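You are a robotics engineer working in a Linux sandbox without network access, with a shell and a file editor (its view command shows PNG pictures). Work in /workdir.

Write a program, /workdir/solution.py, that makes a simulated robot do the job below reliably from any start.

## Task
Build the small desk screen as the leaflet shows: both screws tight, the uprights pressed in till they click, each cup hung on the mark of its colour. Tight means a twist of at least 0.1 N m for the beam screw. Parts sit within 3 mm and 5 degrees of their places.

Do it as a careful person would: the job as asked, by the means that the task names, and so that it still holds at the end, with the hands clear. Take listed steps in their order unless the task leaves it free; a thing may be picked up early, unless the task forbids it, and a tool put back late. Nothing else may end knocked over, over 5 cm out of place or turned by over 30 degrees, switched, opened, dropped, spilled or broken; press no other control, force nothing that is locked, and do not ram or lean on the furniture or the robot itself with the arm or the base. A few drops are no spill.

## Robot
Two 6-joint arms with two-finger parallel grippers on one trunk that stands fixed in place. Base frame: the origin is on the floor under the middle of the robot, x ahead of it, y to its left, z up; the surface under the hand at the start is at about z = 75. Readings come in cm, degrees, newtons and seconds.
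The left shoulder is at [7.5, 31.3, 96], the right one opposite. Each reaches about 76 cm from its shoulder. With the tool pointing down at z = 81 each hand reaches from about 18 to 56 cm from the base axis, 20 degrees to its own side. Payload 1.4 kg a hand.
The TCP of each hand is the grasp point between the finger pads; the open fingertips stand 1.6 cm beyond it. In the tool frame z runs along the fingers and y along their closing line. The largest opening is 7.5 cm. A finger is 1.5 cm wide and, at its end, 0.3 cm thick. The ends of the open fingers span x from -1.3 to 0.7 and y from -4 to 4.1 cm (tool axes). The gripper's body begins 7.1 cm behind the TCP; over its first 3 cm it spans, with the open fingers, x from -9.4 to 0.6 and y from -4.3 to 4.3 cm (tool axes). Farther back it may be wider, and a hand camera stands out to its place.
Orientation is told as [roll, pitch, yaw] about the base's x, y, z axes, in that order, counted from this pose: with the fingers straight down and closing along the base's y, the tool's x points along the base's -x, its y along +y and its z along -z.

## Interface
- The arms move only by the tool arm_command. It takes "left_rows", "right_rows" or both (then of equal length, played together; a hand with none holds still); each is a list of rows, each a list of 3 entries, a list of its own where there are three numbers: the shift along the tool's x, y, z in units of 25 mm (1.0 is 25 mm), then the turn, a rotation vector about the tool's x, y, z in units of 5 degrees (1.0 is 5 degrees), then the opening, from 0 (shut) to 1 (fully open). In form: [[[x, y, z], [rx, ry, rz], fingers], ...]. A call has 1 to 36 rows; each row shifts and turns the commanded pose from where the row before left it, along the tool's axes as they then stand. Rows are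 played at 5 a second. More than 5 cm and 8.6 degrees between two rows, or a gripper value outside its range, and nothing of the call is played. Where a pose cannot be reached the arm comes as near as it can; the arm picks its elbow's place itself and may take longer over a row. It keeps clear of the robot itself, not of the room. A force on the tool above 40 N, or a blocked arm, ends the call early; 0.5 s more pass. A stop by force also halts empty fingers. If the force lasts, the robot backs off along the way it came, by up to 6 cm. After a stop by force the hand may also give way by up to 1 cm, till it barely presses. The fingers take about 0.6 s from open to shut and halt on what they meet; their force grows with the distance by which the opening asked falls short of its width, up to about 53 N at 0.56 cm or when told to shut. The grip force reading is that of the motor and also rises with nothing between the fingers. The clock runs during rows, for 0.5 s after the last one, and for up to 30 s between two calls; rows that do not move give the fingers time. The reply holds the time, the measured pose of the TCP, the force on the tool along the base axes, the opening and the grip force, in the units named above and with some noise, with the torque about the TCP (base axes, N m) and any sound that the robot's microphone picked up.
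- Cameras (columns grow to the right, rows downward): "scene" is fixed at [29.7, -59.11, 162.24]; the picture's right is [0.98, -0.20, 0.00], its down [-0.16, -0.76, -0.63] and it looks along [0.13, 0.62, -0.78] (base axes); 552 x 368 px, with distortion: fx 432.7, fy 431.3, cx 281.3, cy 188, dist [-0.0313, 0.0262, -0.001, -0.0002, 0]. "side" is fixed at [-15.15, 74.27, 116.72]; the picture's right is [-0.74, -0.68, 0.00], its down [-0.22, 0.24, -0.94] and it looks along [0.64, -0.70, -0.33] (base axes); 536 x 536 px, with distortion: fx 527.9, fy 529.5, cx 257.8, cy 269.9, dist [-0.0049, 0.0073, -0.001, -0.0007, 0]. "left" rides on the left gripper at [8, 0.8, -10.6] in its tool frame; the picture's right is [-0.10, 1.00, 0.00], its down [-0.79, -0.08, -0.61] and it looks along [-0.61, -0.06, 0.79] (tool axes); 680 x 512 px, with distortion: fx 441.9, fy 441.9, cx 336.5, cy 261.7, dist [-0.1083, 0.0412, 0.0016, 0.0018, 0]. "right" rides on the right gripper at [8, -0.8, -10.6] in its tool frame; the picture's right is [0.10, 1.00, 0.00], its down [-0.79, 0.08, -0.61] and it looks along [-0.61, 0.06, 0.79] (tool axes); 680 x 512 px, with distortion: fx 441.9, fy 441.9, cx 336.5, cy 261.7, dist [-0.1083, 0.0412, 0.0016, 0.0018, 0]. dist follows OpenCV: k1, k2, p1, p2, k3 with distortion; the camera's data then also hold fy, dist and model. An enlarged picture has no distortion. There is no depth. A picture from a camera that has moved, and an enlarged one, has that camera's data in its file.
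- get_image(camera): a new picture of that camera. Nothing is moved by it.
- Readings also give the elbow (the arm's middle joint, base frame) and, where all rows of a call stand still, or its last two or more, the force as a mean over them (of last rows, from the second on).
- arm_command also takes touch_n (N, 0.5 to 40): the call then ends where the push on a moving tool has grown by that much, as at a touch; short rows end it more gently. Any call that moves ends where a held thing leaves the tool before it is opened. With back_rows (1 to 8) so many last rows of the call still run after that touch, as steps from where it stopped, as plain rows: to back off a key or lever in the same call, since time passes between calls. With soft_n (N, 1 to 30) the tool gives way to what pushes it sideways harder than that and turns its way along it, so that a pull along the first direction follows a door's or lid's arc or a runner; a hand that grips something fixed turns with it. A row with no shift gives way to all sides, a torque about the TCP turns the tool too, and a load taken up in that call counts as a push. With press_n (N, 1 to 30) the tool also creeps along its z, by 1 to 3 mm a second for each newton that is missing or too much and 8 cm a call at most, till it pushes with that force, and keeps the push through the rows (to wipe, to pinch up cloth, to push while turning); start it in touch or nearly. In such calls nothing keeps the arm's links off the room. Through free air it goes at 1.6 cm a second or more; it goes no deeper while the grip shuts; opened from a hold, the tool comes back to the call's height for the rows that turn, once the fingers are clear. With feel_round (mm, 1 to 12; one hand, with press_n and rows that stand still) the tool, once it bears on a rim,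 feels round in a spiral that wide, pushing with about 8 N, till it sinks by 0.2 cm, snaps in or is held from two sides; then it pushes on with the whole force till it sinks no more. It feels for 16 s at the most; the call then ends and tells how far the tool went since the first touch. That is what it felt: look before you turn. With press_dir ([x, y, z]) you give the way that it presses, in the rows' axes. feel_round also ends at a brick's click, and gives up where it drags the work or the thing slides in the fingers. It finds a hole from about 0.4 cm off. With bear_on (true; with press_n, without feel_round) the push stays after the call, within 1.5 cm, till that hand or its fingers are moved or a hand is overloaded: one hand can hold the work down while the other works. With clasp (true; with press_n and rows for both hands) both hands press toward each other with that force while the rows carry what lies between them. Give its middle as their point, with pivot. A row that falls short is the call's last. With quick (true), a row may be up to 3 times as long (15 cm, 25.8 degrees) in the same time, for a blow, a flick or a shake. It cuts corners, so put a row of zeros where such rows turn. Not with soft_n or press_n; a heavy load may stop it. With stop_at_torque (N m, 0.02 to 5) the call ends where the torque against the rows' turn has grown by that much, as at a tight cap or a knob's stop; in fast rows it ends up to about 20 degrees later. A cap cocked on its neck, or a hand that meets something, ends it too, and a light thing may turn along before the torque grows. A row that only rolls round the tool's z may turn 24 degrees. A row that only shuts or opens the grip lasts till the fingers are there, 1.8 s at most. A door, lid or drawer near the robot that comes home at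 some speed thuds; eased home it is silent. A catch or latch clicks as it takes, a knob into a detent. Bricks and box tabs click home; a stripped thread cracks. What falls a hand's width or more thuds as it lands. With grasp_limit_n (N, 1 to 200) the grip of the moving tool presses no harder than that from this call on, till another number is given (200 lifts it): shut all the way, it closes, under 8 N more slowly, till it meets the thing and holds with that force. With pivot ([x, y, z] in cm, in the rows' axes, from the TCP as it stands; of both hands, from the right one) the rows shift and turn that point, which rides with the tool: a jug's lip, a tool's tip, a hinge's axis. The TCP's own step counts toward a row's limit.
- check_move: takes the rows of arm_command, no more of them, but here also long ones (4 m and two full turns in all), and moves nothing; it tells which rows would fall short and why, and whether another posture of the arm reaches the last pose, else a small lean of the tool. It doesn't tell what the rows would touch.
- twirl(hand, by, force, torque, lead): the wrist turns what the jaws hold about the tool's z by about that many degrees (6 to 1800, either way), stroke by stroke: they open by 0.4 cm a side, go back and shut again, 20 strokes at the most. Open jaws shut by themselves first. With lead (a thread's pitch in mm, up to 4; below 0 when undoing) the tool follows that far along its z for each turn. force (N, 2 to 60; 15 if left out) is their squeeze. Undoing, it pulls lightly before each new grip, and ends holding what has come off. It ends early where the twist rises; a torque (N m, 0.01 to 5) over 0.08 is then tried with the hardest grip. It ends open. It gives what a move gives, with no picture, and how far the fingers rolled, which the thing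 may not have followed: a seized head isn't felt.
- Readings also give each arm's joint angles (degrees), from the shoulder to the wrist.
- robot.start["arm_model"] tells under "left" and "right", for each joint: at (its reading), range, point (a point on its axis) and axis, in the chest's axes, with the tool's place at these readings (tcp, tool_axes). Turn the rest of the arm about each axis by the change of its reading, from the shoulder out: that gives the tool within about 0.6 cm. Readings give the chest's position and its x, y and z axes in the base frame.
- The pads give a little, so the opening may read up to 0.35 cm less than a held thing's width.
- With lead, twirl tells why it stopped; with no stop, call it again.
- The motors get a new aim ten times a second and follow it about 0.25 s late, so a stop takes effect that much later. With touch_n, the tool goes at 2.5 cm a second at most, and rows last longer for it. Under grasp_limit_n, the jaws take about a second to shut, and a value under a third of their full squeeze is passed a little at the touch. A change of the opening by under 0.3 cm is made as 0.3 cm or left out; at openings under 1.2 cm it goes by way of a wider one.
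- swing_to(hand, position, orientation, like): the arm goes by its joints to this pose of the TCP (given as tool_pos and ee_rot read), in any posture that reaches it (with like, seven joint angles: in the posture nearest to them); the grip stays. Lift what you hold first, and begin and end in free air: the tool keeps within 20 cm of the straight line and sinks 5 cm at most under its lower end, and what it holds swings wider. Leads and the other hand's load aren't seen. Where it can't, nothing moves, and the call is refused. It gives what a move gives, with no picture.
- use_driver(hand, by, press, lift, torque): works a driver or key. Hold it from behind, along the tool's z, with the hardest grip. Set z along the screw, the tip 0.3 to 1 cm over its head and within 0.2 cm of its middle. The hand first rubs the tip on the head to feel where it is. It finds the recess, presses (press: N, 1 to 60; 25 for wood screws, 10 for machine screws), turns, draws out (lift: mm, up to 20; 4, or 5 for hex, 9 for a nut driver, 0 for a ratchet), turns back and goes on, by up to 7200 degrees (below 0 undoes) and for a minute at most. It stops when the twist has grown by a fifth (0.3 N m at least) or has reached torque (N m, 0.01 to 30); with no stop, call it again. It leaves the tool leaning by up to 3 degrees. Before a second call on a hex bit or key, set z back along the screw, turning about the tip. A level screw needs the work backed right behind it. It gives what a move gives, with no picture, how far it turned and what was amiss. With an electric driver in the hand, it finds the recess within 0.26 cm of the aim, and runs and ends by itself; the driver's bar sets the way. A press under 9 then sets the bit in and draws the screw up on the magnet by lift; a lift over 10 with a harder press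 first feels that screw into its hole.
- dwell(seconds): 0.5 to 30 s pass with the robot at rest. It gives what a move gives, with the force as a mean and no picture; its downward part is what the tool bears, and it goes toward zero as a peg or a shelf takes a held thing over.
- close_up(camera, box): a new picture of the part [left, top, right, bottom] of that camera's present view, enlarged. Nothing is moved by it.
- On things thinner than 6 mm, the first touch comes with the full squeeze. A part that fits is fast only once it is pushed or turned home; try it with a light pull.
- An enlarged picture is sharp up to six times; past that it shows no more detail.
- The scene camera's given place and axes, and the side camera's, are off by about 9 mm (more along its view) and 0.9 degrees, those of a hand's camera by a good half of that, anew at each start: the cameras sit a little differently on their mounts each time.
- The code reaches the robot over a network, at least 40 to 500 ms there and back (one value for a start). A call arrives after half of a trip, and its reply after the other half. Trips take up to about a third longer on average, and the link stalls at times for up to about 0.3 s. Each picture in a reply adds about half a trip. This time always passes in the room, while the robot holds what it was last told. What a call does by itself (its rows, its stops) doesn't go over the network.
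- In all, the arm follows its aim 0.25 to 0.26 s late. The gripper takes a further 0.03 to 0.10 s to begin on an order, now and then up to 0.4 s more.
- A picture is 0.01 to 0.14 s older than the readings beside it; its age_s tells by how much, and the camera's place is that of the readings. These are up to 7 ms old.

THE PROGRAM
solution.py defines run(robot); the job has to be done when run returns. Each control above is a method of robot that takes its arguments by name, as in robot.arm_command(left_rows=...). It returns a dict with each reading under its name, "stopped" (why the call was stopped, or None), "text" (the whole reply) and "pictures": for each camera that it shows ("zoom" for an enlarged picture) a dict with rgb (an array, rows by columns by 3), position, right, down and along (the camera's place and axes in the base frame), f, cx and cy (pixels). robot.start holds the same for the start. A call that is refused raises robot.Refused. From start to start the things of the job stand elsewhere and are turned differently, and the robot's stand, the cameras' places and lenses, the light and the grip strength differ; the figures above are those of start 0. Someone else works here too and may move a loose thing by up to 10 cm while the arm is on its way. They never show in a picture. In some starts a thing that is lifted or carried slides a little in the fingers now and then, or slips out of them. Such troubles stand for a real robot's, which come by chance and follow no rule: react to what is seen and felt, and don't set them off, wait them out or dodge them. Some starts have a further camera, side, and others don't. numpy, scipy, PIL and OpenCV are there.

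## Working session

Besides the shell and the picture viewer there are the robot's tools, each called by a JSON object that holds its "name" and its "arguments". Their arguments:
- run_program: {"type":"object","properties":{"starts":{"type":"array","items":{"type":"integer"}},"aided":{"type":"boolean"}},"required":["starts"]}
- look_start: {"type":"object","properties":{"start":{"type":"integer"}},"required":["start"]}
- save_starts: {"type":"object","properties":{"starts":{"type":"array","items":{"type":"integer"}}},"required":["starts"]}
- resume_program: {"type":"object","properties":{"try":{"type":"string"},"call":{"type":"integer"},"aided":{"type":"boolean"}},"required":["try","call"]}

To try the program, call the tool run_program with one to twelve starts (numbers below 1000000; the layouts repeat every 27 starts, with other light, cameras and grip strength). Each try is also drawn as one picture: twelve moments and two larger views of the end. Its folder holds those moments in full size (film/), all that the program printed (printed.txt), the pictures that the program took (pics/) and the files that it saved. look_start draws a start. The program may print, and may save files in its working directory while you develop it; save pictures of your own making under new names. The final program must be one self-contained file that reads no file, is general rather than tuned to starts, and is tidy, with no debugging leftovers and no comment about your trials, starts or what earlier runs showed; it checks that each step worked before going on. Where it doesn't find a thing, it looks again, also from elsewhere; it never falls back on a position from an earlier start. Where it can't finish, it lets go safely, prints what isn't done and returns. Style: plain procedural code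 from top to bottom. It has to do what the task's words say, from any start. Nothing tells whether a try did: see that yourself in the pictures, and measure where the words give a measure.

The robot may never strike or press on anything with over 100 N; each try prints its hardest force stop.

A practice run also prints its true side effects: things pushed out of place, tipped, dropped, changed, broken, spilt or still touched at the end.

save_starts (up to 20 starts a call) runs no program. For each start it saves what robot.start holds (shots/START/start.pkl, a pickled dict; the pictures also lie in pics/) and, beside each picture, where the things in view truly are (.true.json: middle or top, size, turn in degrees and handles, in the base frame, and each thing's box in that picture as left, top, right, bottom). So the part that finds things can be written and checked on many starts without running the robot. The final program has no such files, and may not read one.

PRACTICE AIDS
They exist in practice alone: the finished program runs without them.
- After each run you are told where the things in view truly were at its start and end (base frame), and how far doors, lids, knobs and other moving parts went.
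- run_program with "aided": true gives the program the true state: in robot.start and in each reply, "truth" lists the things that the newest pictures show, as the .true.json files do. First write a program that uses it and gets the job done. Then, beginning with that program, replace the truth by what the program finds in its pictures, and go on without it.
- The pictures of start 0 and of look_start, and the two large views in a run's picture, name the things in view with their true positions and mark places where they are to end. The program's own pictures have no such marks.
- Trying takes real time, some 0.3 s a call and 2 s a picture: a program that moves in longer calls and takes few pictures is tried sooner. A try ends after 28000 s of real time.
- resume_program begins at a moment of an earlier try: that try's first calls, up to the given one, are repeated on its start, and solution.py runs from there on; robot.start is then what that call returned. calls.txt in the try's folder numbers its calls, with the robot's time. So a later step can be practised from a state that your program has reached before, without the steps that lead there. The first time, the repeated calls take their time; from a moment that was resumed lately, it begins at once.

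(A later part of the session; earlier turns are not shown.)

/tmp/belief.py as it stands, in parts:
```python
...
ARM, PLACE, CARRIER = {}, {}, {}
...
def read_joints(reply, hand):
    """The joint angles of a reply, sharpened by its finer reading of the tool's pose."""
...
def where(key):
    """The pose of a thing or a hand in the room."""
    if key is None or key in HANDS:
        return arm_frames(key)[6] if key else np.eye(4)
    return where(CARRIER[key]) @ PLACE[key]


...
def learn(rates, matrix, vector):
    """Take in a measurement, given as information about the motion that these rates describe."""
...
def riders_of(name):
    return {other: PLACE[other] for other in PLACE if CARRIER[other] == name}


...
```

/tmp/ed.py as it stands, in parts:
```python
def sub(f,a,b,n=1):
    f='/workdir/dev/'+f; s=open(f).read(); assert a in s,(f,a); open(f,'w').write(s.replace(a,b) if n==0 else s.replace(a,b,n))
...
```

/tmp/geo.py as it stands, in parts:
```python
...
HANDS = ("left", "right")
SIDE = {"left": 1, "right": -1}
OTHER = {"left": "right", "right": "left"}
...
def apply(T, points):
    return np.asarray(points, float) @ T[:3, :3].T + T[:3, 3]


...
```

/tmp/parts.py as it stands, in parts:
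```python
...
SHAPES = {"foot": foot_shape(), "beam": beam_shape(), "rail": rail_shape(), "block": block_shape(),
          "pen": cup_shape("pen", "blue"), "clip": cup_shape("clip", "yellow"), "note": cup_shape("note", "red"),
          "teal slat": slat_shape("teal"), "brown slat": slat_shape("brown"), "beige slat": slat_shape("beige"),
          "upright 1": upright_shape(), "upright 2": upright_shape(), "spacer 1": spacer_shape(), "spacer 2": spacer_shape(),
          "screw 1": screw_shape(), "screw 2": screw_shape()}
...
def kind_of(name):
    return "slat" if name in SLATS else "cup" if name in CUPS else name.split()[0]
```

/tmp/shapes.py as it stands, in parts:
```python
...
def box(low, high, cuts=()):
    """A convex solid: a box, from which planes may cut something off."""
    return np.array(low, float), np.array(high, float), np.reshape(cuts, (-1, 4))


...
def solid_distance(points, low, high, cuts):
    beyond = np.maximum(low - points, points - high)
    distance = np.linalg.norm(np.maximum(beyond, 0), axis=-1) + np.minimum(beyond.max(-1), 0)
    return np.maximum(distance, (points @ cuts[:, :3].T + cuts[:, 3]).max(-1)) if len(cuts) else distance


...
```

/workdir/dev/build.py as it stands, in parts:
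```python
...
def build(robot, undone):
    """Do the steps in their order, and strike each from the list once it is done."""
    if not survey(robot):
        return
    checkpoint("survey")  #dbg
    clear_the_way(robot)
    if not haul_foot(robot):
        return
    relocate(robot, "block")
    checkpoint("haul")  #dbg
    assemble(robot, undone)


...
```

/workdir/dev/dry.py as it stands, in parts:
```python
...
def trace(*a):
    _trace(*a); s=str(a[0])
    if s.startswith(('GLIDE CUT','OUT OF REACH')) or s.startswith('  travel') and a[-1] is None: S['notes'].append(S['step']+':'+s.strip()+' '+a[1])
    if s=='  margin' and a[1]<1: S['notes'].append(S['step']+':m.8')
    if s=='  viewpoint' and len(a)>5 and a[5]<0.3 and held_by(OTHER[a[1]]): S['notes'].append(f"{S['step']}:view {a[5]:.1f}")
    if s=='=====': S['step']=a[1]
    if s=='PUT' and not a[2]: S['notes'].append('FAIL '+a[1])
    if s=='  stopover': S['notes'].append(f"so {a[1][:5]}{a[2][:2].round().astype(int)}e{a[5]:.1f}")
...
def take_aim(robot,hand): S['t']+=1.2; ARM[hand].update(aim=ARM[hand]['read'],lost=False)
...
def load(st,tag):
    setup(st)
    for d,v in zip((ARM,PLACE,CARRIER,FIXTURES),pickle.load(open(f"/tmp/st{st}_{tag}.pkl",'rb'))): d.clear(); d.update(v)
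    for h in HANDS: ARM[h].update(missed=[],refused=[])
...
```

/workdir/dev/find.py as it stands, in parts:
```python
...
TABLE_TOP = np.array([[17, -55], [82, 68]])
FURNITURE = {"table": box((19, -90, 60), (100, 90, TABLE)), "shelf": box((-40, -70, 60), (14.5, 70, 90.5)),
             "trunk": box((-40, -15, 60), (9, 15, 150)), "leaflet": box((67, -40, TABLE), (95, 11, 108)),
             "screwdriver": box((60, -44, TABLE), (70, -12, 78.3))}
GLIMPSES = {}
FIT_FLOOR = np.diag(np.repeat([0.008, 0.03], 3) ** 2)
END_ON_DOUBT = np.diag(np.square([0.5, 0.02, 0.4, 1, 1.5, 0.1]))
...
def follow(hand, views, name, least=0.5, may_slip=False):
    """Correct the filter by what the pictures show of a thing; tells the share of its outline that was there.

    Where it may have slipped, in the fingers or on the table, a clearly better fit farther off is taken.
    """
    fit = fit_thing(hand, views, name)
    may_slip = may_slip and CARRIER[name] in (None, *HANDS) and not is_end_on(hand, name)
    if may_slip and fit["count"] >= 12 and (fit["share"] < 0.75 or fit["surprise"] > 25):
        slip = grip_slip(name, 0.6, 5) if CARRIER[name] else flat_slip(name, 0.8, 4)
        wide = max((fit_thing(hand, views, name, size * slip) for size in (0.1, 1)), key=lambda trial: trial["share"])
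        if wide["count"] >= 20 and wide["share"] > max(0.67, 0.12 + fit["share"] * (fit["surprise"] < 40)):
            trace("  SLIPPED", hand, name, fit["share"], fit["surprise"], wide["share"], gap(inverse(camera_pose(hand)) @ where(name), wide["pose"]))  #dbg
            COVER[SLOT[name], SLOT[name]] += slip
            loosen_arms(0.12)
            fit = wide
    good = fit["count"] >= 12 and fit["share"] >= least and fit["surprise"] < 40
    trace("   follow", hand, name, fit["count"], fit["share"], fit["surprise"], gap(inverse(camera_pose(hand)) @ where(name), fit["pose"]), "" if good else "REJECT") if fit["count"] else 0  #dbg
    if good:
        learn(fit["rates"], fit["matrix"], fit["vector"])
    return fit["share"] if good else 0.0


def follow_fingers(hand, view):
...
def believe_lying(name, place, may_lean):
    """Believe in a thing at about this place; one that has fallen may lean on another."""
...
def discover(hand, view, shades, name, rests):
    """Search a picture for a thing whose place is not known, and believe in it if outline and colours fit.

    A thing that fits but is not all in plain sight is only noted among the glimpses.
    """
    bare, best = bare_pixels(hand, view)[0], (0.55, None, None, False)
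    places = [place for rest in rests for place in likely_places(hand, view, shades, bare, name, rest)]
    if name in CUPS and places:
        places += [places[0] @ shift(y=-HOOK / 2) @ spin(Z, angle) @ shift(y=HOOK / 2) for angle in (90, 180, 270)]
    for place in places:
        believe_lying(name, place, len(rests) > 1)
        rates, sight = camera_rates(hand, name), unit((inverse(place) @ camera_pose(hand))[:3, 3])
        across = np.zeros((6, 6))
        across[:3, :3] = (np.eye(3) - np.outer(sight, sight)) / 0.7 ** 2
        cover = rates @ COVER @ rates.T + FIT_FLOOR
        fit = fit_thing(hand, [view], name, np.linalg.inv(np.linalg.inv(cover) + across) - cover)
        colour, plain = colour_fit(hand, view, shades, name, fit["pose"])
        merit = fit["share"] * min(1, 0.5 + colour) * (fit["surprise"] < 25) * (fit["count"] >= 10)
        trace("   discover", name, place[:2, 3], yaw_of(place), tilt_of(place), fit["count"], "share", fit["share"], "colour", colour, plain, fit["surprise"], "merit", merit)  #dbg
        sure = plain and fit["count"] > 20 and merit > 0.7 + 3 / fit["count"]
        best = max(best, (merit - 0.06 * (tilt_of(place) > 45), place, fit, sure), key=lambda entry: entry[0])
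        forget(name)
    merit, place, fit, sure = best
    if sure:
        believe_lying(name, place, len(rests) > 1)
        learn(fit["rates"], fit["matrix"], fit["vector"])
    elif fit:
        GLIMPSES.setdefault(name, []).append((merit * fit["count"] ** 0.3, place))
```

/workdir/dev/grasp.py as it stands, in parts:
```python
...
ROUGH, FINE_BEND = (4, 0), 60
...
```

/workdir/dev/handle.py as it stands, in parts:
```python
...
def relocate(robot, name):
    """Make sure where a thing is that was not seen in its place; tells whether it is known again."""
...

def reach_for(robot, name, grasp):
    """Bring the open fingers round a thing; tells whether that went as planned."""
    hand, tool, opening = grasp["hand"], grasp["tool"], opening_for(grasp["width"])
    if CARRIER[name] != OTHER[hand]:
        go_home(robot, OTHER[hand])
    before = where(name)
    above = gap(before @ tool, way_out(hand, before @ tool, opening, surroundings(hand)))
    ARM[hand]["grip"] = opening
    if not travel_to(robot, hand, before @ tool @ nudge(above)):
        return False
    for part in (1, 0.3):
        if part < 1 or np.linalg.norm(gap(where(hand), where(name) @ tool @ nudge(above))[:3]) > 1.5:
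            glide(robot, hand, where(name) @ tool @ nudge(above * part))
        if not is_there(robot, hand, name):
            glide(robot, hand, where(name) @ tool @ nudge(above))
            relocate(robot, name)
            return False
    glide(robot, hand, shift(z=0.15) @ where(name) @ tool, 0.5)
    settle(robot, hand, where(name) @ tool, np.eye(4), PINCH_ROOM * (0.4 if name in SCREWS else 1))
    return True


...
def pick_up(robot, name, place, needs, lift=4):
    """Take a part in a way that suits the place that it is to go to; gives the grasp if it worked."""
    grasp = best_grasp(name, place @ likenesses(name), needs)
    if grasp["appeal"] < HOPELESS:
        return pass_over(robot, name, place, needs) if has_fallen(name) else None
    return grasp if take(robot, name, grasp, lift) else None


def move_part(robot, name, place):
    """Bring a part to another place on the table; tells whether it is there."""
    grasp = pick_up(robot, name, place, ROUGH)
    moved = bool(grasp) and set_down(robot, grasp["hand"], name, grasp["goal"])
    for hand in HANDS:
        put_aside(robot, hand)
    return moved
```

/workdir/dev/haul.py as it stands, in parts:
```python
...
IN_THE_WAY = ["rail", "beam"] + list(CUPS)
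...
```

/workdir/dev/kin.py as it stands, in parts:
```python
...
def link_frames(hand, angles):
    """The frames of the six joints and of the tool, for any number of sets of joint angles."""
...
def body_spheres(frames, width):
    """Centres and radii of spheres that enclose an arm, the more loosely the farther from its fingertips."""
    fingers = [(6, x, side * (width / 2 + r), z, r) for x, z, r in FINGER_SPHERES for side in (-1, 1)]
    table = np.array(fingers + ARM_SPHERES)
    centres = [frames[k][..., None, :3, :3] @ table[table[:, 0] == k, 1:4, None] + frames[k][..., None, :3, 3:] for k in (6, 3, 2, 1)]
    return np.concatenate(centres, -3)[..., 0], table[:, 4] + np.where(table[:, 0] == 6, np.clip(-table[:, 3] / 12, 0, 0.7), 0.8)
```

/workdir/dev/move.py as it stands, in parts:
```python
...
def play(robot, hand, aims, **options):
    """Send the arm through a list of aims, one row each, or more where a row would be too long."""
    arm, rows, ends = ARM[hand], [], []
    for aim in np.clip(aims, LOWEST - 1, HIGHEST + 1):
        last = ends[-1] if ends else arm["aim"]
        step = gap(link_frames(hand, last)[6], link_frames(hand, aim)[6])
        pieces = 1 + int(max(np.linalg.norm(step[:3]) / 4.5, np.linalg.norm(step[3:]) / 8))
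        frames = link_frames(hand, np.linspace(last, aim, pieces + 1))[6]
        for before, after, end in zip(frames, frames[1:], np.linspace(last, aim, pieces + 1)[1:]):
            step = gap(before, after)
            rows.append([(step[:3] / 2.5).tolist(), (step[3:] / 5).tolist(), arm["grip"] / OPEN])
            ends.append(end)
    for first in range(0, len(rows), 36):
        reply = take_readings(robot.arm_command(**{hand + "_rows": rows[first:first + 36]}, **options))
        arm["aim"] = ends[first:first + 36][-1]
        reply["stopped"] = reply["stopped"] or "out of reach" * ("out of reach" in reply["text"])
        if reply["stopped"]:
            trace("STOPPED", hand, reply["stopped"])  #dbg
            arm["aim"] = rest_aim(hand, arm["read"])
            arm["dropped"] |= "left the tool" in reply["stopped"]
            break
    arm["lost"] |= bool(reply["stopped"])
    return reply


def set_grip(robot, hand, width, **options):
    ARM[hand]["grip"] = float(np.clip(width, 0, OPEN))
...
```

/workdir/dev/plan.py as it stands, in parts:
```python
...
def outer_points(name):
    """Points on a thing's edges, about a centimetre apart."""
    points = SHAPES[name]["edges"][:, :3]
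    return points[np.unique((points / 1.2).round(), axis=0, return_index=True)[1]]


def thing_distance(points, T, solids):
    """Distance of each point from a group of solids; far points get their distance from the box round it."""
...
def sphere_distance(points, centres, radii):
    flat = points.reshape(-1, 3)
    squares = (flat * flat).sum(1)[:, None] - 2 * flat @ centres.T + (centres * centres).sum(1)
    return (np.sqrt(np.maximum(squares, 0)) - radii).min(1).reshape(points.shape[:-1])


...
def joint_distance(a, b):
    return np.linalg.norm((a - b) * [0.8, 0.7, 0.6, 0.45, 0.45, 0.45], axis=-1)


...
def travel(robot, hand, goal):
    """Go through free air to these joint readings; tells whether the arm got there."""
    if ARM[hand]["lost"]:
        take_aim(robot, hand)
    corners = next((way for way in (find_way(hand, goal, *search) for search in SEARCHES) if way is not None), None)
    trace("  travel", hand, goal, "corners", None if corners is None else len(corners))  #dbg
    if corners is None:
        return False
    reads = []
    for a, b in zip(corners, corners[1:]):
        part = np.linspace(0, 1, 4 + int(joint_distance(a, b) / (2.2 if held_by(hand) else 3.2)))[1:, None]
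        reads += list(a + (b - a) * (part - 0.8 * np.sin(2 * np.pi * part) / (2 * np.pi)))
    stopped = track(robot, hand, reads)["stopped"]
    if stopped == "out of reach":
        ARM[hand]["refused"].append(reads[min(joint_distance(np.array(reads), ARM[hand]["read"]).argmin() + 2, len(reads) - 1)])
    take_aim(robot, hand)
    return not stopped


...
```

```bash
cd /workdir/runs; grep -n "===== spacer 2" 043_start60/trace.txt; awk '/===== spacer 2/{f=1} /===== beam/{f=0} f' 043_start60/trace.txt | grep -v "follow\|settle\|pulse\|SHOW\|STOPPED\|watch" | cut -c1-260 | head -70
```

```text
608:===== spacer 2
===== spacer 2
  grasp left spacer 2 appeal 4.67 8.00 8.00 at [0.26 -0.45 2.79] lean 40.00 5.20 elbow (97.66 93.08)
  grasp right spacer 2 appeal -3534.24 -1746.63 8.00 at [0.63 -1.09 2.85] lean 55.00 5.20 elbow (139.38 136.14)
  grasp left spacer 2 appeal 4.67 8.00 8.00 at [0.26 -0.45 2.79] lean 40.00 5.20 elbow (97.66 93.08)
  grasp right spacer 2 appeal -3534.24 -1746.63 8.00 at [0.63 -1.09 2.85] lean 55.00 5.20 elbow (139.38 136.14)
  way 8 2 4 0.00
  travel left [9.39 69.78 37.10 36.34 23.21 33.53] corners 3
  track left 27 miss [0.04 -0.82 0.59 -0.63 -0.41 0.18]
  is there spacer 2 0.95
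  track left 6 miss [0.04 -0.66 0.57 -0.21 -0.33 -0.01]
  is there spacer 2 0.94
  track left 3 miss [0.03 -0.69 0.42 -0.19 -0.37 -0.30]
  gripped spacer 2 5.04 5.20 [-0.15 -0.04 -0.11 0.29 -0.05 0.06]
  track left 5 miss [0.01 0.88 0.46 -0.23 -0.01 -0.00] spacer 2 [0.00 -0.44 -0.26 -0.41 0.13 0.01]
  track left 6 miss [0.02 1.06 0.87 0.05 0.02 -0.03] spacer 2 [0.00 -0.43 -0.26 -0.38 0.14 0.01]
  in hand spacer 2 [0.06 -0.09 -0.24 -0.64 0.04 -0.09] 5.02
  way 8 1 3 0.60
  travel left [-65.31 33.31 93.38 46.36 40.20 88.09] corners 3
  track left 42 miss [0.01 0.58 0.16 0.07 -0.69 0.01] spacer 2 [0.00 -0.29 -0.18 -0.09 0.27 0.02]
  viewpoint right [31.69 -3.85 80.12] 26 [24.02 -27.86 93.24] 2.16 1.00
  travel right [-11.89 37.92 118.46 53.62 60.25 -3.60] corners 2
  track right 16 miss [-0.00 -0.22 0.70 -0.36 -0.86 -0.29]
  track left 4 miss [0.12 -0.43 -0.15 0.75 -0.20 0.02] spacer 2 [0.00 -0.29 -0.18 -0.10 0.27 0.02]
REPLY 297 arm_command left hand out of reach, approached as far as the arm can: row 1 (row 1: the arm would meet the robot's body; short by 1.0 cm and 1.0 degrees)
REPLY 298 arm_command left hand out of reach, approached as far as the arm can: row 1 (row 1: the arm would meet the robot's body; short by 2.4 cm and 3.0 degrees)
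REPLY 299 arm_command left hand out of reach, approached as far as the arm can: row 1 (row 1: the arm would meet the robot's body; short by 2.7 cm and 5.0 degrees)
REPLY 300 arm_command left hand out of reach, approached as far as the arm can: row 1 (row 1: the arm would meet the robot's body; short by 3.0 cm and 5.0 degrees)
REPLY 301 arm_command left hand out of reach, approached as far as the arm can: row 1 (row 1: the arm would meet the robot's body; short by 3.1 cm and 6.0 degrees)
REPLY 302 arm_command left hand out of reach, approached as far as the arm can: row 1 (row 1: the arm would meet the robot's body; short by 3.1 cm and 6.0 degrees)
REPLY 303 arm_command left hand out of reach, approached as far as the arm can: row 1 (row 1: the arm would meet the robot's body; short by 3.3 cm and 6.0 degrees)
REPLY 304 arm_command left hand out of reach, approached as far as the arm can: row 1 (row 1: the arm would meet the robot's body; short by 3.2 cm and 6.0 degrees)
REPLY 305 arm_command left hand out of reach, approached as far as the arm can: row 1 (row 1: the arm would meet the robot's body; short by 3.2 cm and 6.0 degrees)
REPLY 306 arm_command left hand out of reach, approached as far as the arm can: row 1 (row 1: the arm would meet the robot's body; short by 3.2 cm and 6.0 degrees)
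REPLY 307 arm_command left hand out of reach, approached as far as the arm can: row 1 (row 1: the arm would meet the robot's body; short by 3.1 cm and 6.0 degrees)
REPLY 308 arm_command left hand out of reach, approached as far as the arm can: row 1 (row 1: the arm would meet the robot's body; short by 3.1 cm and 6.0 degrees)
REPLY 309 arm_command left hand out of reach, approached as far as the arm can: row 1 (row 1: the arm would meet the robot's body; short by 3.3 cm and 6.0 degrees)
REPLY 310 arm_command left hand out of reach, approached as far as the arm can: row 1 (row 1: the arm would meet the robot's body; short by 3.2 cm and 6.0 degrees)
REPLY 315 arm_command left hand out of reach, approached as far as the arm can: row 1 (row 1: the arm would meet the robot's body; short by 3.3 cm and 5.0 degrees)
REPLY 316 arm_command left hand out of reach, approached as far as the arm can: row 1 (row 1: the arm would meet the robot's body; short by 3.3 cm and 4.0 degrees)
REPLY 317 arm_command left hand out of reach, approached as far as the arm can: row 1 (row 1: the arm would meet the robot's body; short by 3.1 cm and 4.0 degrees)
REPLY 318 arm_command left hand out of reach, approached as far as the arm can: row 1 (row 1: the arm would meet the robot's body; short by 3.3 cm and 4.0 degrees)
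REPLY 319 arm_command left hand out of reach, approached as far as the arm can: row 1 (row 1: the arm would meet the robot's body; short by 3.2 cm and 4.0 degrees)
REPLY 320 arm_command left hand out of reach, approached as far as the arm can: row 1 (row 1: the arm would meet the robot's body; short by 2.9 cm and 3.0 degrees)
REPLY 321 arm_command left hand out of reach, approached as far as the arm can: row 1 (row 1: the arm would meet the robot's body; short by 3.0 cm and 3.0 degrees)
REPLY 322 arm_command left hand out of reach, approached as far as the arm can: row 1 (row 1: the arm would meet the robot's body; short by 3.0 cm and 3.0 degrees)
REPLY 323 arm_command left hand out of reach, approached as far as the arm can: row 1 (row 1: the arm would meet the robot's body; short by 3.0 cm and 3.0 degrees)
REPLY 324 arm_command left hand out of reach, approached as far as the arm can: row 1 (row 1: the arm would meet the robot's body; short by 2.9 cm and 3.0 degrees)
REPLY 325 arm_command left hand out of reach, approached as far as the arm can: row 1 (row 1: the arm would meet the robot's body; short by 2.9 cm and 3.0 degrees)
REPLY 326 arm_command left hand out of reach, approached as far as the arm can: row 1 (row 1: the arm would meet the robot's body; short by 2.9 cm and 3.0 degrees)
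REPLY 327 arm_command left hand out of reach, approached as far as the arm can: row 1 (row 1: the arm would meet the robot's body; short by 2.8 cm and 3.0 degrees)
REPLY 328 arm_command left hand out of reach, approached as far as the arm can: row 1 (row 1: the arm would meet the robot's body; short by 2.9 cm and 3.0 degrees)
REPLY 333 arm_command left hand out of reach, approached as far as the arm can: row 1 (row 1: the arm would meet the robot's body; short by 1.4 cm and 2.0 degrees)
   dip 0.20 [0.01 0.09 4.38 0.17 -0.11 0.88] [4.38]
REPLY 334 arm_command left hand out of reach, approached as far as the arm can: row 1 (row 1: the arm would meet the robot's body; short by 1.6 cm and 2.0 degrees)
   dip 0.60 [0.01 0.08 4.37 0.16 -0.10 0.88] [4.37]
REPLY 335 arm_command left hand out of reach, approached as far as the arm can: row 1 (row 1: the arm would meet the robot's body; short by 1.9 cm and 3.0 degrees)
   dip 1.00 [0.01 0.08 4.37 0.16 -0.10 0.88] [4.37]
REPLY 336 arm_command left hand out of reach, approached as far as the arm can: row 1 (row 1: the arm would meet the robot's body; short by 2.3 cm and 3.0 degrees)
   dip 1.50 [0.01 0.08 4.37 0.15 -0.10 0.88] [4.37]
REPLY 337 arm_command left hand out of reach, approached as far as the arm can: row 1 (row 1: the arm would meet the robot's body; short by 2.7 cm and 4.0 degrees)
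   dip 2.00 [0.01 0.07 4.36 0.14 -0.10 0.88] [4.36]
ENTER spacer 2 0 4.00 [0.00 0.06 4.34] [0.00 0.06 4.34 0.17 -0.06 0.81]
REPLY 346 arm_command left hand out of reach, approached as far as the arm can: row 1 (row 1: the arm would meet the robot's body; short by 1.4 cm and 2.0 degrees)
   dip 0.20 [-0.01 0.01 4.24 0.11 -0.03 0.67] [4.24]
REPLY 347 arm_command left hand out of reach, approached as far as the arm can: row 1 (row 1: the arm would meet the robot's body; short by 1.6 cm and 2.0 degrees)
   dip 0.60 [-0.01 0.01 4.24 0.10 -0.03 0.67] [4.24]
REPLY 348 arm_command left hand out of reach, approached as far as the arm can: row 1 (row 1: the arm would meet the robot's body; short by 1.9 cm and 3.0 degrees)
   dip 1.00 [-0.01 0.01 4.23 0.09 -0.02 0.68] [4.23]
REPLY 349 arm_command left hand out of reach, approached as far as the arm can: row 1 (row 1: the arm would meet the robot's body; short by 2.3 cm and 3.0 degrees)
   dip 1.50 [-0.02 0.00 4.23 0.09 -0.01 0.68] [4.23]
```

```bash
cd /workdir/dev; grep -h "out of reach" /workdir/runs/0[34]*/trace.txt | grep REPLY | sed 's/.*(row [0-9-]*: //; s/; short.*//' | sort | uniq -c; cat > /tmp/r.py <<'EOF'
import sys,glob,re,pickle
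sys.path.insert(0,'/workdir/dev')
from build import *
np.set_printoptions(precision=1,suppress=True,linewidth=200)
for d in sorted(glob.glob('/workdir/runs/0[234]*')):
    try: L=open(d+'/trace.txt').read().split('\n')
    except: continue
    ev=[(int(l.split()[1]),l.split()[3],re.search(r'\(rows? [^:]*: ([^;)]*)',l).group(1) if re.search(r'\(rows? [^:]*: ([^;)]*)',l) else l[40:120]) for l in L if l.startswith('REPLY') and 'out of reach' in l]
    if not ev: continue
    try: views,log=pickle.load(open(d+'/log.pkl','rb'))
    except: continue
    by={e[0]:e for e in log}; last=-99
    for n,hand,why in ev:
        if n-last>25 and n in by and hand in HANDS:
            r=by[n][3]; q=read_joints(r,hand); p,rad=body_spheres(link_frames(hand,q),r[hand+'_opening'])
            dt=solid_distance(p,*FURNITURE['trunk'])-rad; ds=solid_distance(p,*FURNITURE['shelf'])-rad
            o=OTHER[hand]; po,ro=body_spheres(link_frames(o,read_joints(r,o)),r[o+'_opening']); do=sphere_distance(p,po,ro)-rad
            print(d[-11:],n,hand,why[:40],q,'trunk',dt.argmin(),p[dt.argmin()],round(dt.min(),1),'shelf',ds.argmin(),p[ds.argmin()],round(ds.min(),1),'other',round(do.min(),1))
        last=n
EOF
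python3 /tmp/r.py 2>&1 | tail -40
```

```text
     10 joint 4 at its end (1 is at the shoulder)
      4 joint 4, 6 at its end (1 is at the shoulder)
      3 joint 5, 6 at its end (1 is at the shoulder)
      6 joint 6 at its end (1 is at the shoulder)
    367 the arm would meet the other arm
    124 the arm would meet the robot's body
/035_start5 1242 left joint 4 at its end (1 is at the shoulder [-29.5  26.8  73.9  87.2   6.6 -34.1] trunk 53 [ 18.1  23.2 119.6] 6.4 shelf 60 [ 9.3 28.1 99.6] 4.8 other 42.4
/035_start5 1308 left joint 4 at its end (1 is at the shoulder [-54.7  16.1 105.6 -85.5  39.3  51.8] trunk 53 [ 11.4  22.4 121.4] 2.0 shelf 60 [ 7.8 27.5 99.8] 5.0 other 12.9
/036_start5 1916 left the arm would meet the robot's body [  9.4 -23.5 139.2  63.4 -50.9   2.3] trunk 53 [ -2.4  28.6 120.2] 7.8 shelf 60 [ 6.4 30.1 99.7] 4.9 other 44.2
/041_start0 64 left the arm would meet the robot's body [-48.    8.1 135.5  50.8  11.9 -39.2] trunk 55 [ 15.4  19.5 120.9] 4.1 shelf 28 [17.  19.8 89.6] 0.8 other 34.0
/041_start1 43 right the arm would meet the robot's body [ 64.6  36.2 127.1   3.5 -42.3  25.9] trunk 53 [ 13.5 -14.1 117.3] -1.3 shelf 51 [19.4 -1.7 91.7] 0.8 other 22.7
043_start60 297 left the arm would meet the robot's body [-65.3  34.7  93.7  44.2  39.5  88.4] trunk 53 [ 13.1  14.5 117.7] -1.7 shelf 49 [ 17.4 -11.2  87.7] -0.2 other 7.6
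043_start60 470 left the arm would meet the robot's body [-65.3  35.6  93.2  44.9  39.1  89. ] trunk 53 [ 13.3  14.2 117.5] -1.5 shelf 49 [ 17.3 -11.2  87.3] -0.3 other 10.9
043_start60 509 left the arm would meet the robot's body [-65.6  35.5  92.9  43.6  36.8  85.8] trunk 53 [ 13.2  14.2 117.5] -1.6 shelf 49 [ 16.6 -11.3  87.8] -1.0 other 11.0
043_start60 561 left the arm would meet the robot's body [-63.2  36.2  93.2  43.8  34.6  85.3] trunk 53 [ 13.9  14.3 117.3] -0.9 shelf 49 [ 17.6 -10.6  87.4] 0.0 other 11.2
```

```bash
cd /workdir/runs; awk '/===== spacer 2/{f=1} /===== beam/{f=0} f' 043_start60/trace.txt | grep "grasp\|PUT\|ENTER\|travel left\|stopover\|gripped" | cut -c1-170; echo; grep -n "discover spacer\|is there spacer\|gripped spacer\|FIND\|FOUND\|=====" 042_start57/trace.txt | cut -c1-150 | head -30
```

```text
  grasp left spacer 2 appeal 4.67 8.00 8.00 at [0.26 -0.45 2.79] lean 40.00 5.20 elbow (97.66 93.08)
  grasp right spacer 2 appeal -3534.24 -1746.63 8.00 at [0.63 -1.09 2.85] lean 55.00 5.20 elbow (139.38 136.14)
  grasp left spacer 2 appeal 4.67 8.00 8.00 at [0.26 -0.45 2.79] lean 40.00 5.20 elbow (97.66 93.08)
  grasp right spacer 2 appeal -3534.24 -1746.63 8.00 at [0.63 -1.09 2.85] lean 55.00 5.20 elbow (139.38 136.14)
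  travel left [9.39 69.78 37.10 36.34 23.21 33.53] corners 3
  gripped spacer 2 5.04 5.20 [-0.15 -0.04 -0.11 0.29 -0.05 0.06]
  travel left [-65.31 33.31 93.38 46.36 40.20 88.09] corners 3
ENTER spacer 2 0 4.00 [0.00 0.06 4.34] [0.00 0.06 4.34 0.17 -0.06 0.81]
ENTER spacer 2 1 4.00 [-0.01 0.02 4.25] [-0.01 0.02 4.25 0.14 0.02 0.53]
ENTER spacer 2 2 4.00 [-0.04 -0.01 4.19] [-0.04 -0.01 4.19 0.21 0.23 0.03]
PUT spacer 2 False ((spacer 2 [0.43 0.44 0.08] 0.00 2))
  travel left [-65.31 33.94 92.09 47.64 39.38 88.49] corners 2
PUT spacer 2 False ((spacer 2 [0.45 0.43 0.10] -0.00 2))
  travel left [-52.54 63.05 47.69 51.98 33.55 69.26] corners 3
  grasp left spacer 2 appeal 6.33 8.00 8.00 at [-0.09 -0.26 2.53] lean 20.00 5.20 elbow (104.37 99.31)
  grasp right spacer 2 appeal 8.00 8.00 8.00 at [0.00 0.00 2.05] lean 0.00 5.20 elbow (93.64 88.88)
  grasp left spacer 2 appeal 6.33 8.00 8.00 at [-0.09 -0.26 2.53] lean 20.00 5.20 elbow (104.37 99.31)
  grasp right spacer 2 appeal 8.00 8.00 8.00 at [0.00 0.00 2.05] lean 0.00 5.20 elbow (93.64 88.88)
  travel left [35.00 0.00 105.00 65.00 0.00 0.00] corners 2
  gripped spacer 2 5.06 5.20 [0.04 -0.01 -0.00 0.04 0.22 -0.06]
  travel left [-3.36 42.61 98.93 74.59 -51.16 -10.02] corners 3
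ENTER spacer 2 0 4.00 [0.10 0.00 3.54] [0.10 0.00 3.54 -0.06 -1.16 0.50]
  travel left [35.00 0.00 105.00 65.00 0.00 0.00] corners 3
  travel left [-5.13 50.26 88.70 82.16 -53.01 98.98] corners 3
PUT spacer 2 True ((spacer 2 [0.34 0.42 0.04] -0.00 0))

41:   discover spacer 1 [63.74 29.52] 105.44 0.00 40 share 0.86 colour 0.84 True 0.04 merit 0.86
43:   discover spacer 2 [63.84 29.59] -146.73 0.00 43 share 0.90 colour 0.85 True 0.02 merit 0.90
558:===== spacer 1
572:  is there spacer 1 0.90
577:  is there spacer 1 0.94
596:  gripped spacer 1 5.02 5.20 [-0.14 0.01 -0.00 -0.29 -0.63 0.25]
682:===== spacer 2
693:  is there spacer 2 0.00
701:  is there spacer 2 0.00
710:  is there spacer 2 0.00
711:FIND AGAIN spacer 2 [64.31 29.80 75.00]
723:   discover spacer 2 [71.16 43.77] 135.77 0.00 31 share 0.86 colour 0.78 False 0.23 merit 0.86
724:   discover spacer 2 [69.29 41.60] 139.19 90.00 30 share 0.74 colour 0.83 False 0.47 merit 0.74
725:   discover spacer 2 [71.81 44.26] -45.08 90.00 23 share 0.48 colour 0.70 True 2.85 merit 0.48
726:   discover spacer 2 [72.85 46.49] -28.57 90.00 18 share 0.67 colour 0.93 False 3.12 merit 0.67
735:   discover spacer 2 [71.34 43.90] -91.60 0.00 76 share 0.86 colour 0.88 True 0.02 merit 0.86
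736:   discover spacer 2 [69.97 42.25] 140.22 90.00 73 share 0.62 colour 0.86 True 1.30 merit 0.62
737:   discover spacer 2 [71.91 44.52] -43.85 90.00 85 share 0.49 colour 0.80 True 1.59 merit 0.49
746:FOUND spacer 2 True [71.32 43.92 75.00] 1.35 ((foot [0.94 0.22 0.02] 0.65 0) (beam [0.73 0.20 -0.00] -0.04 0) (rail [1.01 0.07 0.01] 0.69 0) (spac
760:  is there spacer 2 0.91
765:  is there spacer 2 0.97
782:  gripped spacer 2 5.02 5.20 [0.08 0.02 -0.04 -0.63 -0.13 0.26]
866:===== beam
967:===== screw 1
1306:===== screw 2
1622:===== upright 1
1762:===== upright 2
1928:===== brown slat
2136:===== beige slat
2329:===== teal slat
```

```bash
cd /workdir/dev; cat > /tmp/r.py <<'EOF'
import sys,glob,re,pickle
sys.path.insert(0,'/workdir/dev')
from build import *
np.set_printoptions(precision=1,suppress=True,linewidth=200)
for d in sorted(glob.glob('/workdir/runs/04[023]*')):
    try: views,log=pickle.load(open(d+'/log.pkl','rb'))
    except: continue
    out=[]
    for hand in HANDS:
        side=SIDE[hand]
        E=[e for e in log if e[1] in('arm_command','swing_to')]
        q=np.array([e[3][hand+'_joint angles'] for e in E]); q=np.c_[-side*q[:,0],q[:,1],q[:,3],q[:,4],side*(q[:,5]-90),side*q[:,6]]
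        p,rad=body_spheres(link_frames(hand,q),3.)
        for key in('shelf','trunk'):
            ds=solid_distance(p[:,:57],*FURNITURE[key])-rad[:57]; i,j=np.unravel_index(ds.argmin(),ds.shape)
            if ds[i,j]<(2.2 if key=='shelf' else 0): out.append(f"{hand[0]} {key} call{E[i][0]} s{j} {p[i,j]} {ds[i,j]:.1f}")
    print(d[-11:],' | '.join(out))
EOF
python3 /tmp/r.py 2>&1 | tail -40
```

```text
040_start13 
040_start19 
040_start27 
040_start28 
040_start30 
040_start33 
040_start35 
040_start36 
040_start37 
040_start38 
040_start39 
/040_start7 r shelf call1543 s46 [ 19.8 -46.3  93.4] 1.8 | r trunk call1259 s53 [ 14.2 -10.8 114.4] -0.6
042_start40 
042_start41 
042_start42 r trunk call1375 s53 [ 13.7 -13.5 116.9] -1.1
042_start43 
042_start44 l trunk call790 s53 [ 14.6  13.8 116.7] -0.2
042_start45 
042_start46 
042_start54 
042_start55 l shelf call27 s34 [15.  42.8 93.4] 1.7
042_start56 r shelf call1087 s42 [ 19.  -33.4  85.9] 1.9 | r trunk call1394 s53 [ 13.5 -12.7 116.3] -1.3
042_start57 
042_start58 r trunk call1211 s53 [ 13.8 -11.6 115.4] -1.0
043_start59 
043_start60 l shelf call459 s49 [ 16.4 -10.2  88.3] -1.2 | l trunk call287 s53 [ 13.   14.8 117.9] -1.8
043_start61 r trunk call1364 s53 [ 13.8 -12.  115.7] -1.0
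043_start62 
043_start63 
043_start64 
043_start65 
043_start66 l shelf call993 s49 [19.3 -4.2 92.7] 2.2
043_start67 
043_start68 
043_start69 l shelf call856 s49 [18.9 -7.2 92.5] 1.7 | r trunk call1247 s53 [ 14.5 -13.  116.2] -0.3
043_start70 l shelf call918 s49 [18.7 -4.5 92.6] 1.6
```

```bash
cd /workdir/runs; for s in 59 60 61 62 63 64 65 66 67 68 69 70; do python3 - <<EOF
import re
L=open('043_start$s/trace.txt').read().split('\n')
cur=[]
for l in L:
    if l.startswith('STROKE'):
        m=re.search(r' w ([\d.]+) \[(.*?)\]',l); h=l.split()[2]
        tw=[float(x) for x in m.group(2).split()] if m else []
        cur.append((h,max(tw) if tw else None))
    if l.startswith('PUT screw'):
        print($s,l[4:17],len(cur),' '.join(f"{h}:{t}" for h,t in cur[-6:])); cur=[]
EOF
done; awk '/===== screw 1/{f=1} /PUT screw 1 False/{f=0} f' 043_start67/trace.txt | grep -v "follow\|settle\|pulse\|SHOW" | cut -c1-200 | tail -22
```

```text
59 screw 1 True  13 0.20:0.06 0.14:0.05 0.10:0.04 0.05:0.21 0.04:0.3 0.03:0.32
59 screw 2 True  13 0.16:0.05 0.12:0.1 0.08:0.04 0.04:0.25 0.03:0.25 0.02:0.3
60 screw 1 True  14 0.14:0.08 0.10:0.08 0.07:0.08 0.01:0.26 0.05:0.22 0.10:0.26
60 screw 2 True  13 0.23:0.08 0.17:0.07 0.13:0.08 0.10:0.22 0.07:0.28 0.06:0.23
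61 screw 1 True  14 0.15:0.06 0.08:0.08 0.03:0.12 0.00:0.34 0.02:0.28 -0.02:0.33
61 screw 2 True  13 0.08:0.09 0.04:0.05 0.00:0.09 -0.01:0.21 -0.02:0.3 -0.03:0.26
62 screw 1 True  13 0.13:0.07 0.09:0.07 0.05:0.1 0.01:0.19 0.00:0.2 0.00:0.23
62 screw 2 True  13 0.14:0.08 0.11:0.08 0.06:0.08 0.01:0.24 0.00:0.29 0.00:0.29
63 screw 1 True  14 0.12:0.09 0.05:0.07 0.00:0.08 0.00:0.26 0.04:0.31 0.06:0.34
63 screw 2 True  13 0.15:0.08 0.12:0.1 0.10:0.08 0.03:0.23 0.02:0.26 0.01:0.29
64 screw 1 True  13 0.10:0.06 0.04:0.05 0.00:0.05 0.00:0.24 -0.01:0.31 -0.06:0.34
64 screw 2 True  14 0.09:0.05 0.03:0.07 0.00:0.17 0.00:0.21 0.00:0.37 0.00:0.25
65 screw 1 True  13 0.15:0.08 0.12:0.1 0.07:0.07 0.03:0.2 0.02:0.28 0.00:0.3
65 screw 2 True  13 0.14:0.07 0.09:0.04 0.05:0.04 0.00:0.21 0.00:0.28 0.00:0.26
66 screw 1 True  14 0.08:0.06 0.02:0.07 0.00:0.25 -0.01:0.18 0.02:0.25 0.00:0.25
66 screw 2 True  13 0.14:0.11 0.09:0.06 0.04:0.08 0.00:0.23 0.00:0.31 -0.00:0.34
67 screw 1 False 14 0.15:0.08 0.16:None 0.17:None 0.18:None 0.18:None 0.17:None
67 screw 1 True  5 0.12:0.07 0.06:0.27 0.05:None 0.09:0.29 0.10:0.32
67 screw 2 True  13 0.10:0.07 0.06:0.07 0.01:0.06 0.00:0.23 -0.01:0.24 -0.01:0.29
68 screw 1 True  13 0.14:0.11 0.09:0.09 0.04:0.09 0.00:0.24 0.00:0.24 -0.01:0.29
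68 screw 2 True  13 0.12:0.07 0.07:0.07 0.02:0.06 0.00:0.23 -0.00:0.22 -0.01:0.25
69 screw 1 True  13 0.17:0.07 0.13:0.07 0.09:0.06 0.04:0.21 0.03:0.23 0.01:0.31
69 screw 2 True  13 0.16:0.07 0.13:0.08 0.08:0.06 0.04:0.2 0.04:0.28 0.04:0.29
70 screw 1 True  13 0.14:0.06 0.09:0.08 0.04:0.07 0.00:0.3 -0.01:0.28 -0.02:0.36
70 screw 2 True  13 0.15:0.07 0.11:0.08 0.06:0.06 0.03:0.21 0.03:0.25 0.02:0.3
  track left 8 miss [0.06 0.15 -0.03 0.28 0.15 0.09]
  track left 9 miss [0.02 0.13 -0.14 0.23 0.58 -0.13]
  track left 8 miss [-0.03 0.00 -0.21 -0.04 0.26 0.11]
STROKE h 0.18 ((80.50 -154.00)) w 0.94 [0.04 -0.02 0.07] head [-0.03 0.04 1.77]
REPLY 596 arm_command stopped in row 26 (left hand): the force on the tool passed its limit at 42 N (the readings are from after the stop); the commanded pose is now the measured one
STOPPED left stopped in row 26 (left hand): the force on the tool passed its limit at 42 N (the readings are from after the stop); the commanded pose is now the measured one
  track left 22 miss [0.35 -1.12 -0.29 -1.34 0.54 -7.14]
  track left 8 miss [0.02 0.12 0.01 0.72 0.58 0.03]
  track left 9 miss [-0.01 0.08 -0.10 0.14 1.58 0.09]
  track left 9 miss [-0.04 0.01 -0.18 -0.59 0.85 0.10]
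STROKE h 0.15 ((80.50 44.00)) w 0.90 [0.08 -0.00 0.07] head [-0.69 -0.13 1.88]
  track left 23 miss [0.01 -0.26 0.24 -0.17 -0.26 -0.50]
STROKE h 0.16 ((80.50 43.00)) w 0.00 [] head [0.33 0.08 2.00]
  track left 2 miss [-0.00 0.00 -0.03 0.07 0.00 0.11]
STROKE h 0.17 ((80.50 35.00)) w 0.00 [] head [0.26 0.14 1.87]
  track left 2 miss [0.03 -0.04 0.07 0.03 -0.08 0.01]
STROKE h 0.18 ((80.50 9.00)) w 0.00 [] head [0.14 0.20 1.83]
  track left 2 miss [-0.07 -0.06 0.13 -0.08 0.01 -0.02]
STROKE h 0.18 ((80.50 9.00)) w 0.00 [] head [0.35 0.08 1.81]
  track left 2 miss [-0.04 -0.00 -0.02 0.07 0.01 -0.07]
STROKE h 0.17 ((80.50 10.00)) w 0.00 [] head [0.32 0.05 1.80]
  track left 6 miss [-0.03 0.46 0.18 -0.10 0.02 0.03]
```

```bash
cd /workdir/dev; cat > /tmp/e.py <<'EOF'
import ed
ed.sub('find.py','box((-40, -70, 60), (14.5, 70, 90.5))','box((-40, -70, 60), (16, 70, 90.5))')
ed.sub('find.py','GLIMPSES = {}\n','GLIMPSES, WELL_SEEN = {}, set()\n')
ed.sub('find.py','''        learn(fit["rates"], fit["matrix"], fit["vector"])
    return fit["share"] if good else 0.0''','''        learn(fit["rates"], fit["matrix"], fit["vector"])
        if fit["count"] > 40 and fit["share"] > 0.65:
            WELL_SEEN.add(name)
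    return fit["share"] if good else 0.0''')
ed.sub('find.py','''    for place in places:
        believe_lying(name, place, len(rests) > 1)
        rates, sight''','''    for twin in [where(other) for other in PLACE if kind_of(other) == kind_of(name)]:
        places = [place for place in places if np.linalg.norm((place - twin)[:3, 3]) > 2.5]
    for place in places:
        believe_lying(name, place, len(rests) > 1)
        rates, sight''')
ed.sub('move.py','''    arm["lost"] |= bool(reply["stopped"])
''','''    arm["lost"] |= bool(reply["stopped"])
    if reply["stopped"] == "out of reach":
        arm["refused"].append(arm["read"])
        take_aim(robot, hand)
''')
ed.sub('plan.py','''    if stopped == "out of reach":
        ARM[hand]["refused"].append(reads[min(joint_distance(np.array(reads), ARM[hand]["read"]).argmin() + 2, len(reads) - 1)])
''','')
ed.sub('handle.py','''def reach_for(robot, name, grasp):''','''def call_the_roll(robot, names):
    """Make sure that these things are still in their places, and search for those that aren't."""
    WELL_SEEN.clear()
    for name in names:
        if name in PLACE and name not in WELL_SEEN:
            relocate(robot, name)
    trace("ROLL", names)  #dbg


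def things_near(name, place, distance):
    """The other things on the table that would be nearer than this to a part at this place."""
    points = apply(place, outer_points(name))
    return [other for other in riders_of(None)
            if other != name and thing_distance(points, where(other), SHAPES[other]["solids"]).min() < distance]


def reach_for(robot, name, grasp):''')
ed.sub('handle.py','''    """Bring a part to another place on the table; tells whether it is there."""
    grasp = pick_up(robot, name, place, ROUGH)
''','''    """Bring a part to another place on the table, unless something has been moved there; tells whether it is there."""
    call_the_roll(robot, things_near(name, place, 10))
    if things_near(name, place, 0.8):
        return False
    grasp = pick_up(robot, name, place, ROUGH)
''')
ed.sub('build.py','    relocate(robot, "block")\n','    call_the_roll(robot, ["block", *IN_THE_WAY])\n')
EOF
PYTHONPATH=. python3 /tmp/e.py; cat dry.py
```

```text
"""Planning-only simulation: python3 dry.py layouts..."""
import sys,re,pickle,time,devlib,numpy as np
MODS='geo shapes see kin parts belief find move plan look survey grasp handle haul mate screw build'.split()
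src=''.join(re.sub(r'(?m)^from \w+ import \*\n','',open(f'/workdir/dev/{f}.py').read())+'\n' for f in ['trace0']+MODS)
exec(compile(src,'sol','exec'))
np.set_printoptions(precision=1,suppress=True,linewidth=170)
S={'t':0,'pics':0,'notes':[],'step':'','travel':0}
_trace=trace
def trace(*a):
    _trace(*a); s=str(a[0])
    if s.startswith(('GLIDE CUT','OUT OF REACH')) or s.startswith('  travel') and a[-1] is None: S['notes'].append(S['step']+':'+s.strip()+' '+a[1])
    if s=='  margin' and a[1]<1: S['notes'].append(S['step']+':m.8')
    if s=='  viewpoint' and len(a)>5 and a[5]<0.3 and held_by(OTHER[a[1]]): S['notes'].append(f"{S['step']}:view {a[5]:.1f}")
    if s=='=====': S['step']=a[1]
    if s=='PUT' and not a[2]: S['notes'].append('FAIL '+a[1])
    if s=='  stopover': S['notes'].append(f"so {a[1][:5]}{a[2][:2].round().astype(int)}e{a[5]:.1f}")
def against_truth(): return []
def screws_truth(): return []
def truth_list(): return []
REPLY={'stopped':None,'text':'heard: snap'}
for h in HANDS: REPLY[h+'_ft_torque']=[0,0,0.3]; REPLY[h+'_ft_force']=[0,0,0]
def play(robot,hand,aims,**o):
    S['t']+=len(aims)/5+0.9; a=ARM[hand]; a['aim']=aims[-1]
    if a['grip']>0: a['width']=a['grip']
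    else: a['width']=S.get('w',1.0)
    return REPLY
def track(robot,hand,reads,push=0*Z):
    reads=np.array(reads); a=ARM[hand]; play(robot,hand,list(reads)+[reads[-1]]*3)
    room=np.minimum(reads-LOWEST,HIGHEST-reads).min()
    c=clearance(hand,reads,a['width'],[g for g in surroundings(hand)],None).min()
    if room<0: S['notes'].append(f"{S['step']}:limit {room:.1f}")
    if c<-0.35: S['notes'].append(f"{S['step']}:touch {hand} {c:.1f}"); _trace('TOUCH',hand,c)
    a['read']=reads[-1]; return REPLY
def take_aim(robot,hand): S['t']+=1.2; ARM[hand].update(aim=ARM[hand]['read'],lost=False)
def settle(robot,hand,goal,tip,room,tries=10):
    S['t']+=5; r,m=reading_for(hand,goal@inverse(tip))
    if m<0: S['notes'].append(f"{S['step']}:settle limit {m:.1f}")
    else: ARM[hand]['read']=r
def dip(robot,hand,name,height):
    S['t']+=4; ARM[hand]['read']=reading_for(hand,tool_for(name,shift(z=height)@seat_of(name)))[0]
VIEW={'f':np.array([442.,442]),'centre':np.array([336.,261]),'dist':np.array([-.108,.04,0,0,0]),'size':np.array([680,512])}
def count(hand,name):
    return len(visible_edges(VIEW,SHAPES[name],inverse(camera_pose(hand))@where(name),solids_in_view(hand,[name]))['local'])
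def look(robot,hand,names,spots=()):
    S['pics']+=1+len(spots); c={n:count(hand,n) for n in names}; _trace('   look',hand,c); return {n:float(c[n]>=12) for n in names}
def is_there(robot,hand,name):
    S['pics']+=1; c=count(hand,name); _trace('   there',hand,name,c)
    if c<12: S['notes'].append(f"{S['step']}:unseen {name} {c}")
    return True
def relocate(robot,name): S['notes'].append(f"{S['step']}:relocate {name}"); return True
_grip=grip
def grip(robot,name,grasp):
    S['w']=grasp['width']-0.1; S['notes'].append(f"[{name[:2]}{name[-1]} {grasp['hand'][0]}{grasp['appeal']:.0f}]") if grasp.get('appeal',9)<2 and name!='foot' else 0
    return _grip(robot,name,grasp)
_pinch=pinch_head
def pinch_head(robot,hand,name,roll):
    S['w']=1.0; _pinch(robot,hand,name,roll); PLACE[name]=PLACE[name]@shift(z=-min(seat_miss(name)[2],0.2)); RUNNING_TWISTS.clear()
_pw=post_watcher
def post_watcher(robot,hand,name):
    ok=_pw(robot,hand,name)
    if not ok: S['notes'].append(f"{name}:no watcher")
    return ok
def survey(robot): return True
def haul_foot(robot):
    r=np.random.default_rng(S['seed']); p=plan_haul([])[-1]
    for _ in range(200):
        believe('foot',None,flat_pose(r.uniform(37,40.5),r.uniform(0,4),r.uniform(-148,-130)),np.full(6,.05))
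        if min(thing_distance(apply(where('foot'),outer_points('foot')),*g).min() for g in surroundings('right',['foot','table']))>0.7: break
    else: S['notes'].append('site blocked')
    ARM['right']['read']=HOME+[-35,0,0,0,0,0]; S['t']+=160; return True
def setup(st):
    begin_belief(pickle.load(open(f'/workdir/shots/{st}/start.pkl','rb'))); FIXTURES.clear(); begin_driving(None)
    for h in HANDS: ARM[h]['read']=HOME+[35*SIDE[h],0,0,0,0,0]
    T=devlib.truth_poses(devlib.truth_of(st)); g=lambda k:[t for n,t in T if n==k]; d=np.full(6,0.05)
    for n in('foot','beam','rail','pen','clip','note'): believe(n,None,g(n)[0],d)
    for n,t in zip(SPACERS,sorted(g('spacer'),key=lambda t:t[0,3])): believe(n,None,t,d)
    for n,t in zip(('teal slat','brown slat','beige slat'),sorted(g('slat'),key=lambda t:t[0,3])): believe(n,None,t,d)
    u=sorted(g('upright'),key=lambda t:t[1,3]); B=u[0]@shift(0.26,-1.5,-2.8); believe('block',None,B,d)
    for n,o in FITTINGS.items(): believe(n,'block',o,d)
    FIXTURES['rest']=(where('brown slat'),REST)
def top(label=''):
    im=np.full((560,400,3),255,np.uint8); P=lambda p:(int((p[0]-10)*4.5),int((66-p[1])*4.5))
    for k,(lo,hi,_) in FURNITURE.items(): cv2.rectangle(im,P(lo),P(hi),(180,180,180))
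    for n,(T,sol) in [(n,(where(n),SHAPES[n]['solids'])) for n in PLACE]+list(FIXTURES.items()):
        for lo,hi,_ in sol:
            c=apply(T,[(x,y,z) for x in(lo[0],hi[0]) for y in(lo[1],hi[1]) for z in (lo[2],hi[2])]); cv2.polylines(im,[cv2.convexHull(np.array([P(p) for p in c]))],True,(200,0,0))
        cv2.putText(im,n[:5],P(T[:3,3]),0,0.35,(0,0,255))
    for h in HANDS: cv2.circle(im,P(BASE[h]+[5,0,0]),4,(0,150,0),-1)
    cv2.putText(im,label,(5,12),0,0.45,(0,0,0)); return im
def checkpoint(tag):
    if tag in('survey','haul','done_upright 2'): cv2.imwrite(f"/tmp/top{S['seed']}_{tag[:4]}.png",top(f"{S['seed']} {tag}")); pickle.dump((ARM,PLACE,CARRIER,FIXTURES),open(f"/tmp/st{S['seed']}_{tag[:4]}.pkl",'wb'))
def load(st,tag):
    setup(st)
    for d,v in zip((ARM,PLACE,CARRIER,FIXTURES),pickle.load(open(f"/tmp/st{st}_{tag}.pkl",'rb'))): d.clear(); d.update(v)
    for h in HANDS: ARM[h].update(missed=[],refused=[])
if __name__=='__main__':
  for st in map(int,sys.argv[1:]):
    TRACE[:]=[open(f'/tmp/dry{st}.txt','w')]; S.update(t=0,pics=0,notes=[],step='haul',seed=st); t0=time.process_time(); setup(st); undone=list(SEATS)
    try: build(None,undone)
    except Exception: import traceback; traceback.print_exc()
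    notes=[n for i,n in enumerate(S['notes']) if n not in S['notes'][max(0,i-3):i]]
    print(st,'UNDONE' if undone else 'ok',undone[:1],f"t{S['t']:.0f} pics{S['pics']} cpu{time.process_time()-t0:.0f} site",where('foot')[:2,3],round(yaw_of(where('foot'))),'|',' '.join(notes),flush=True)
```

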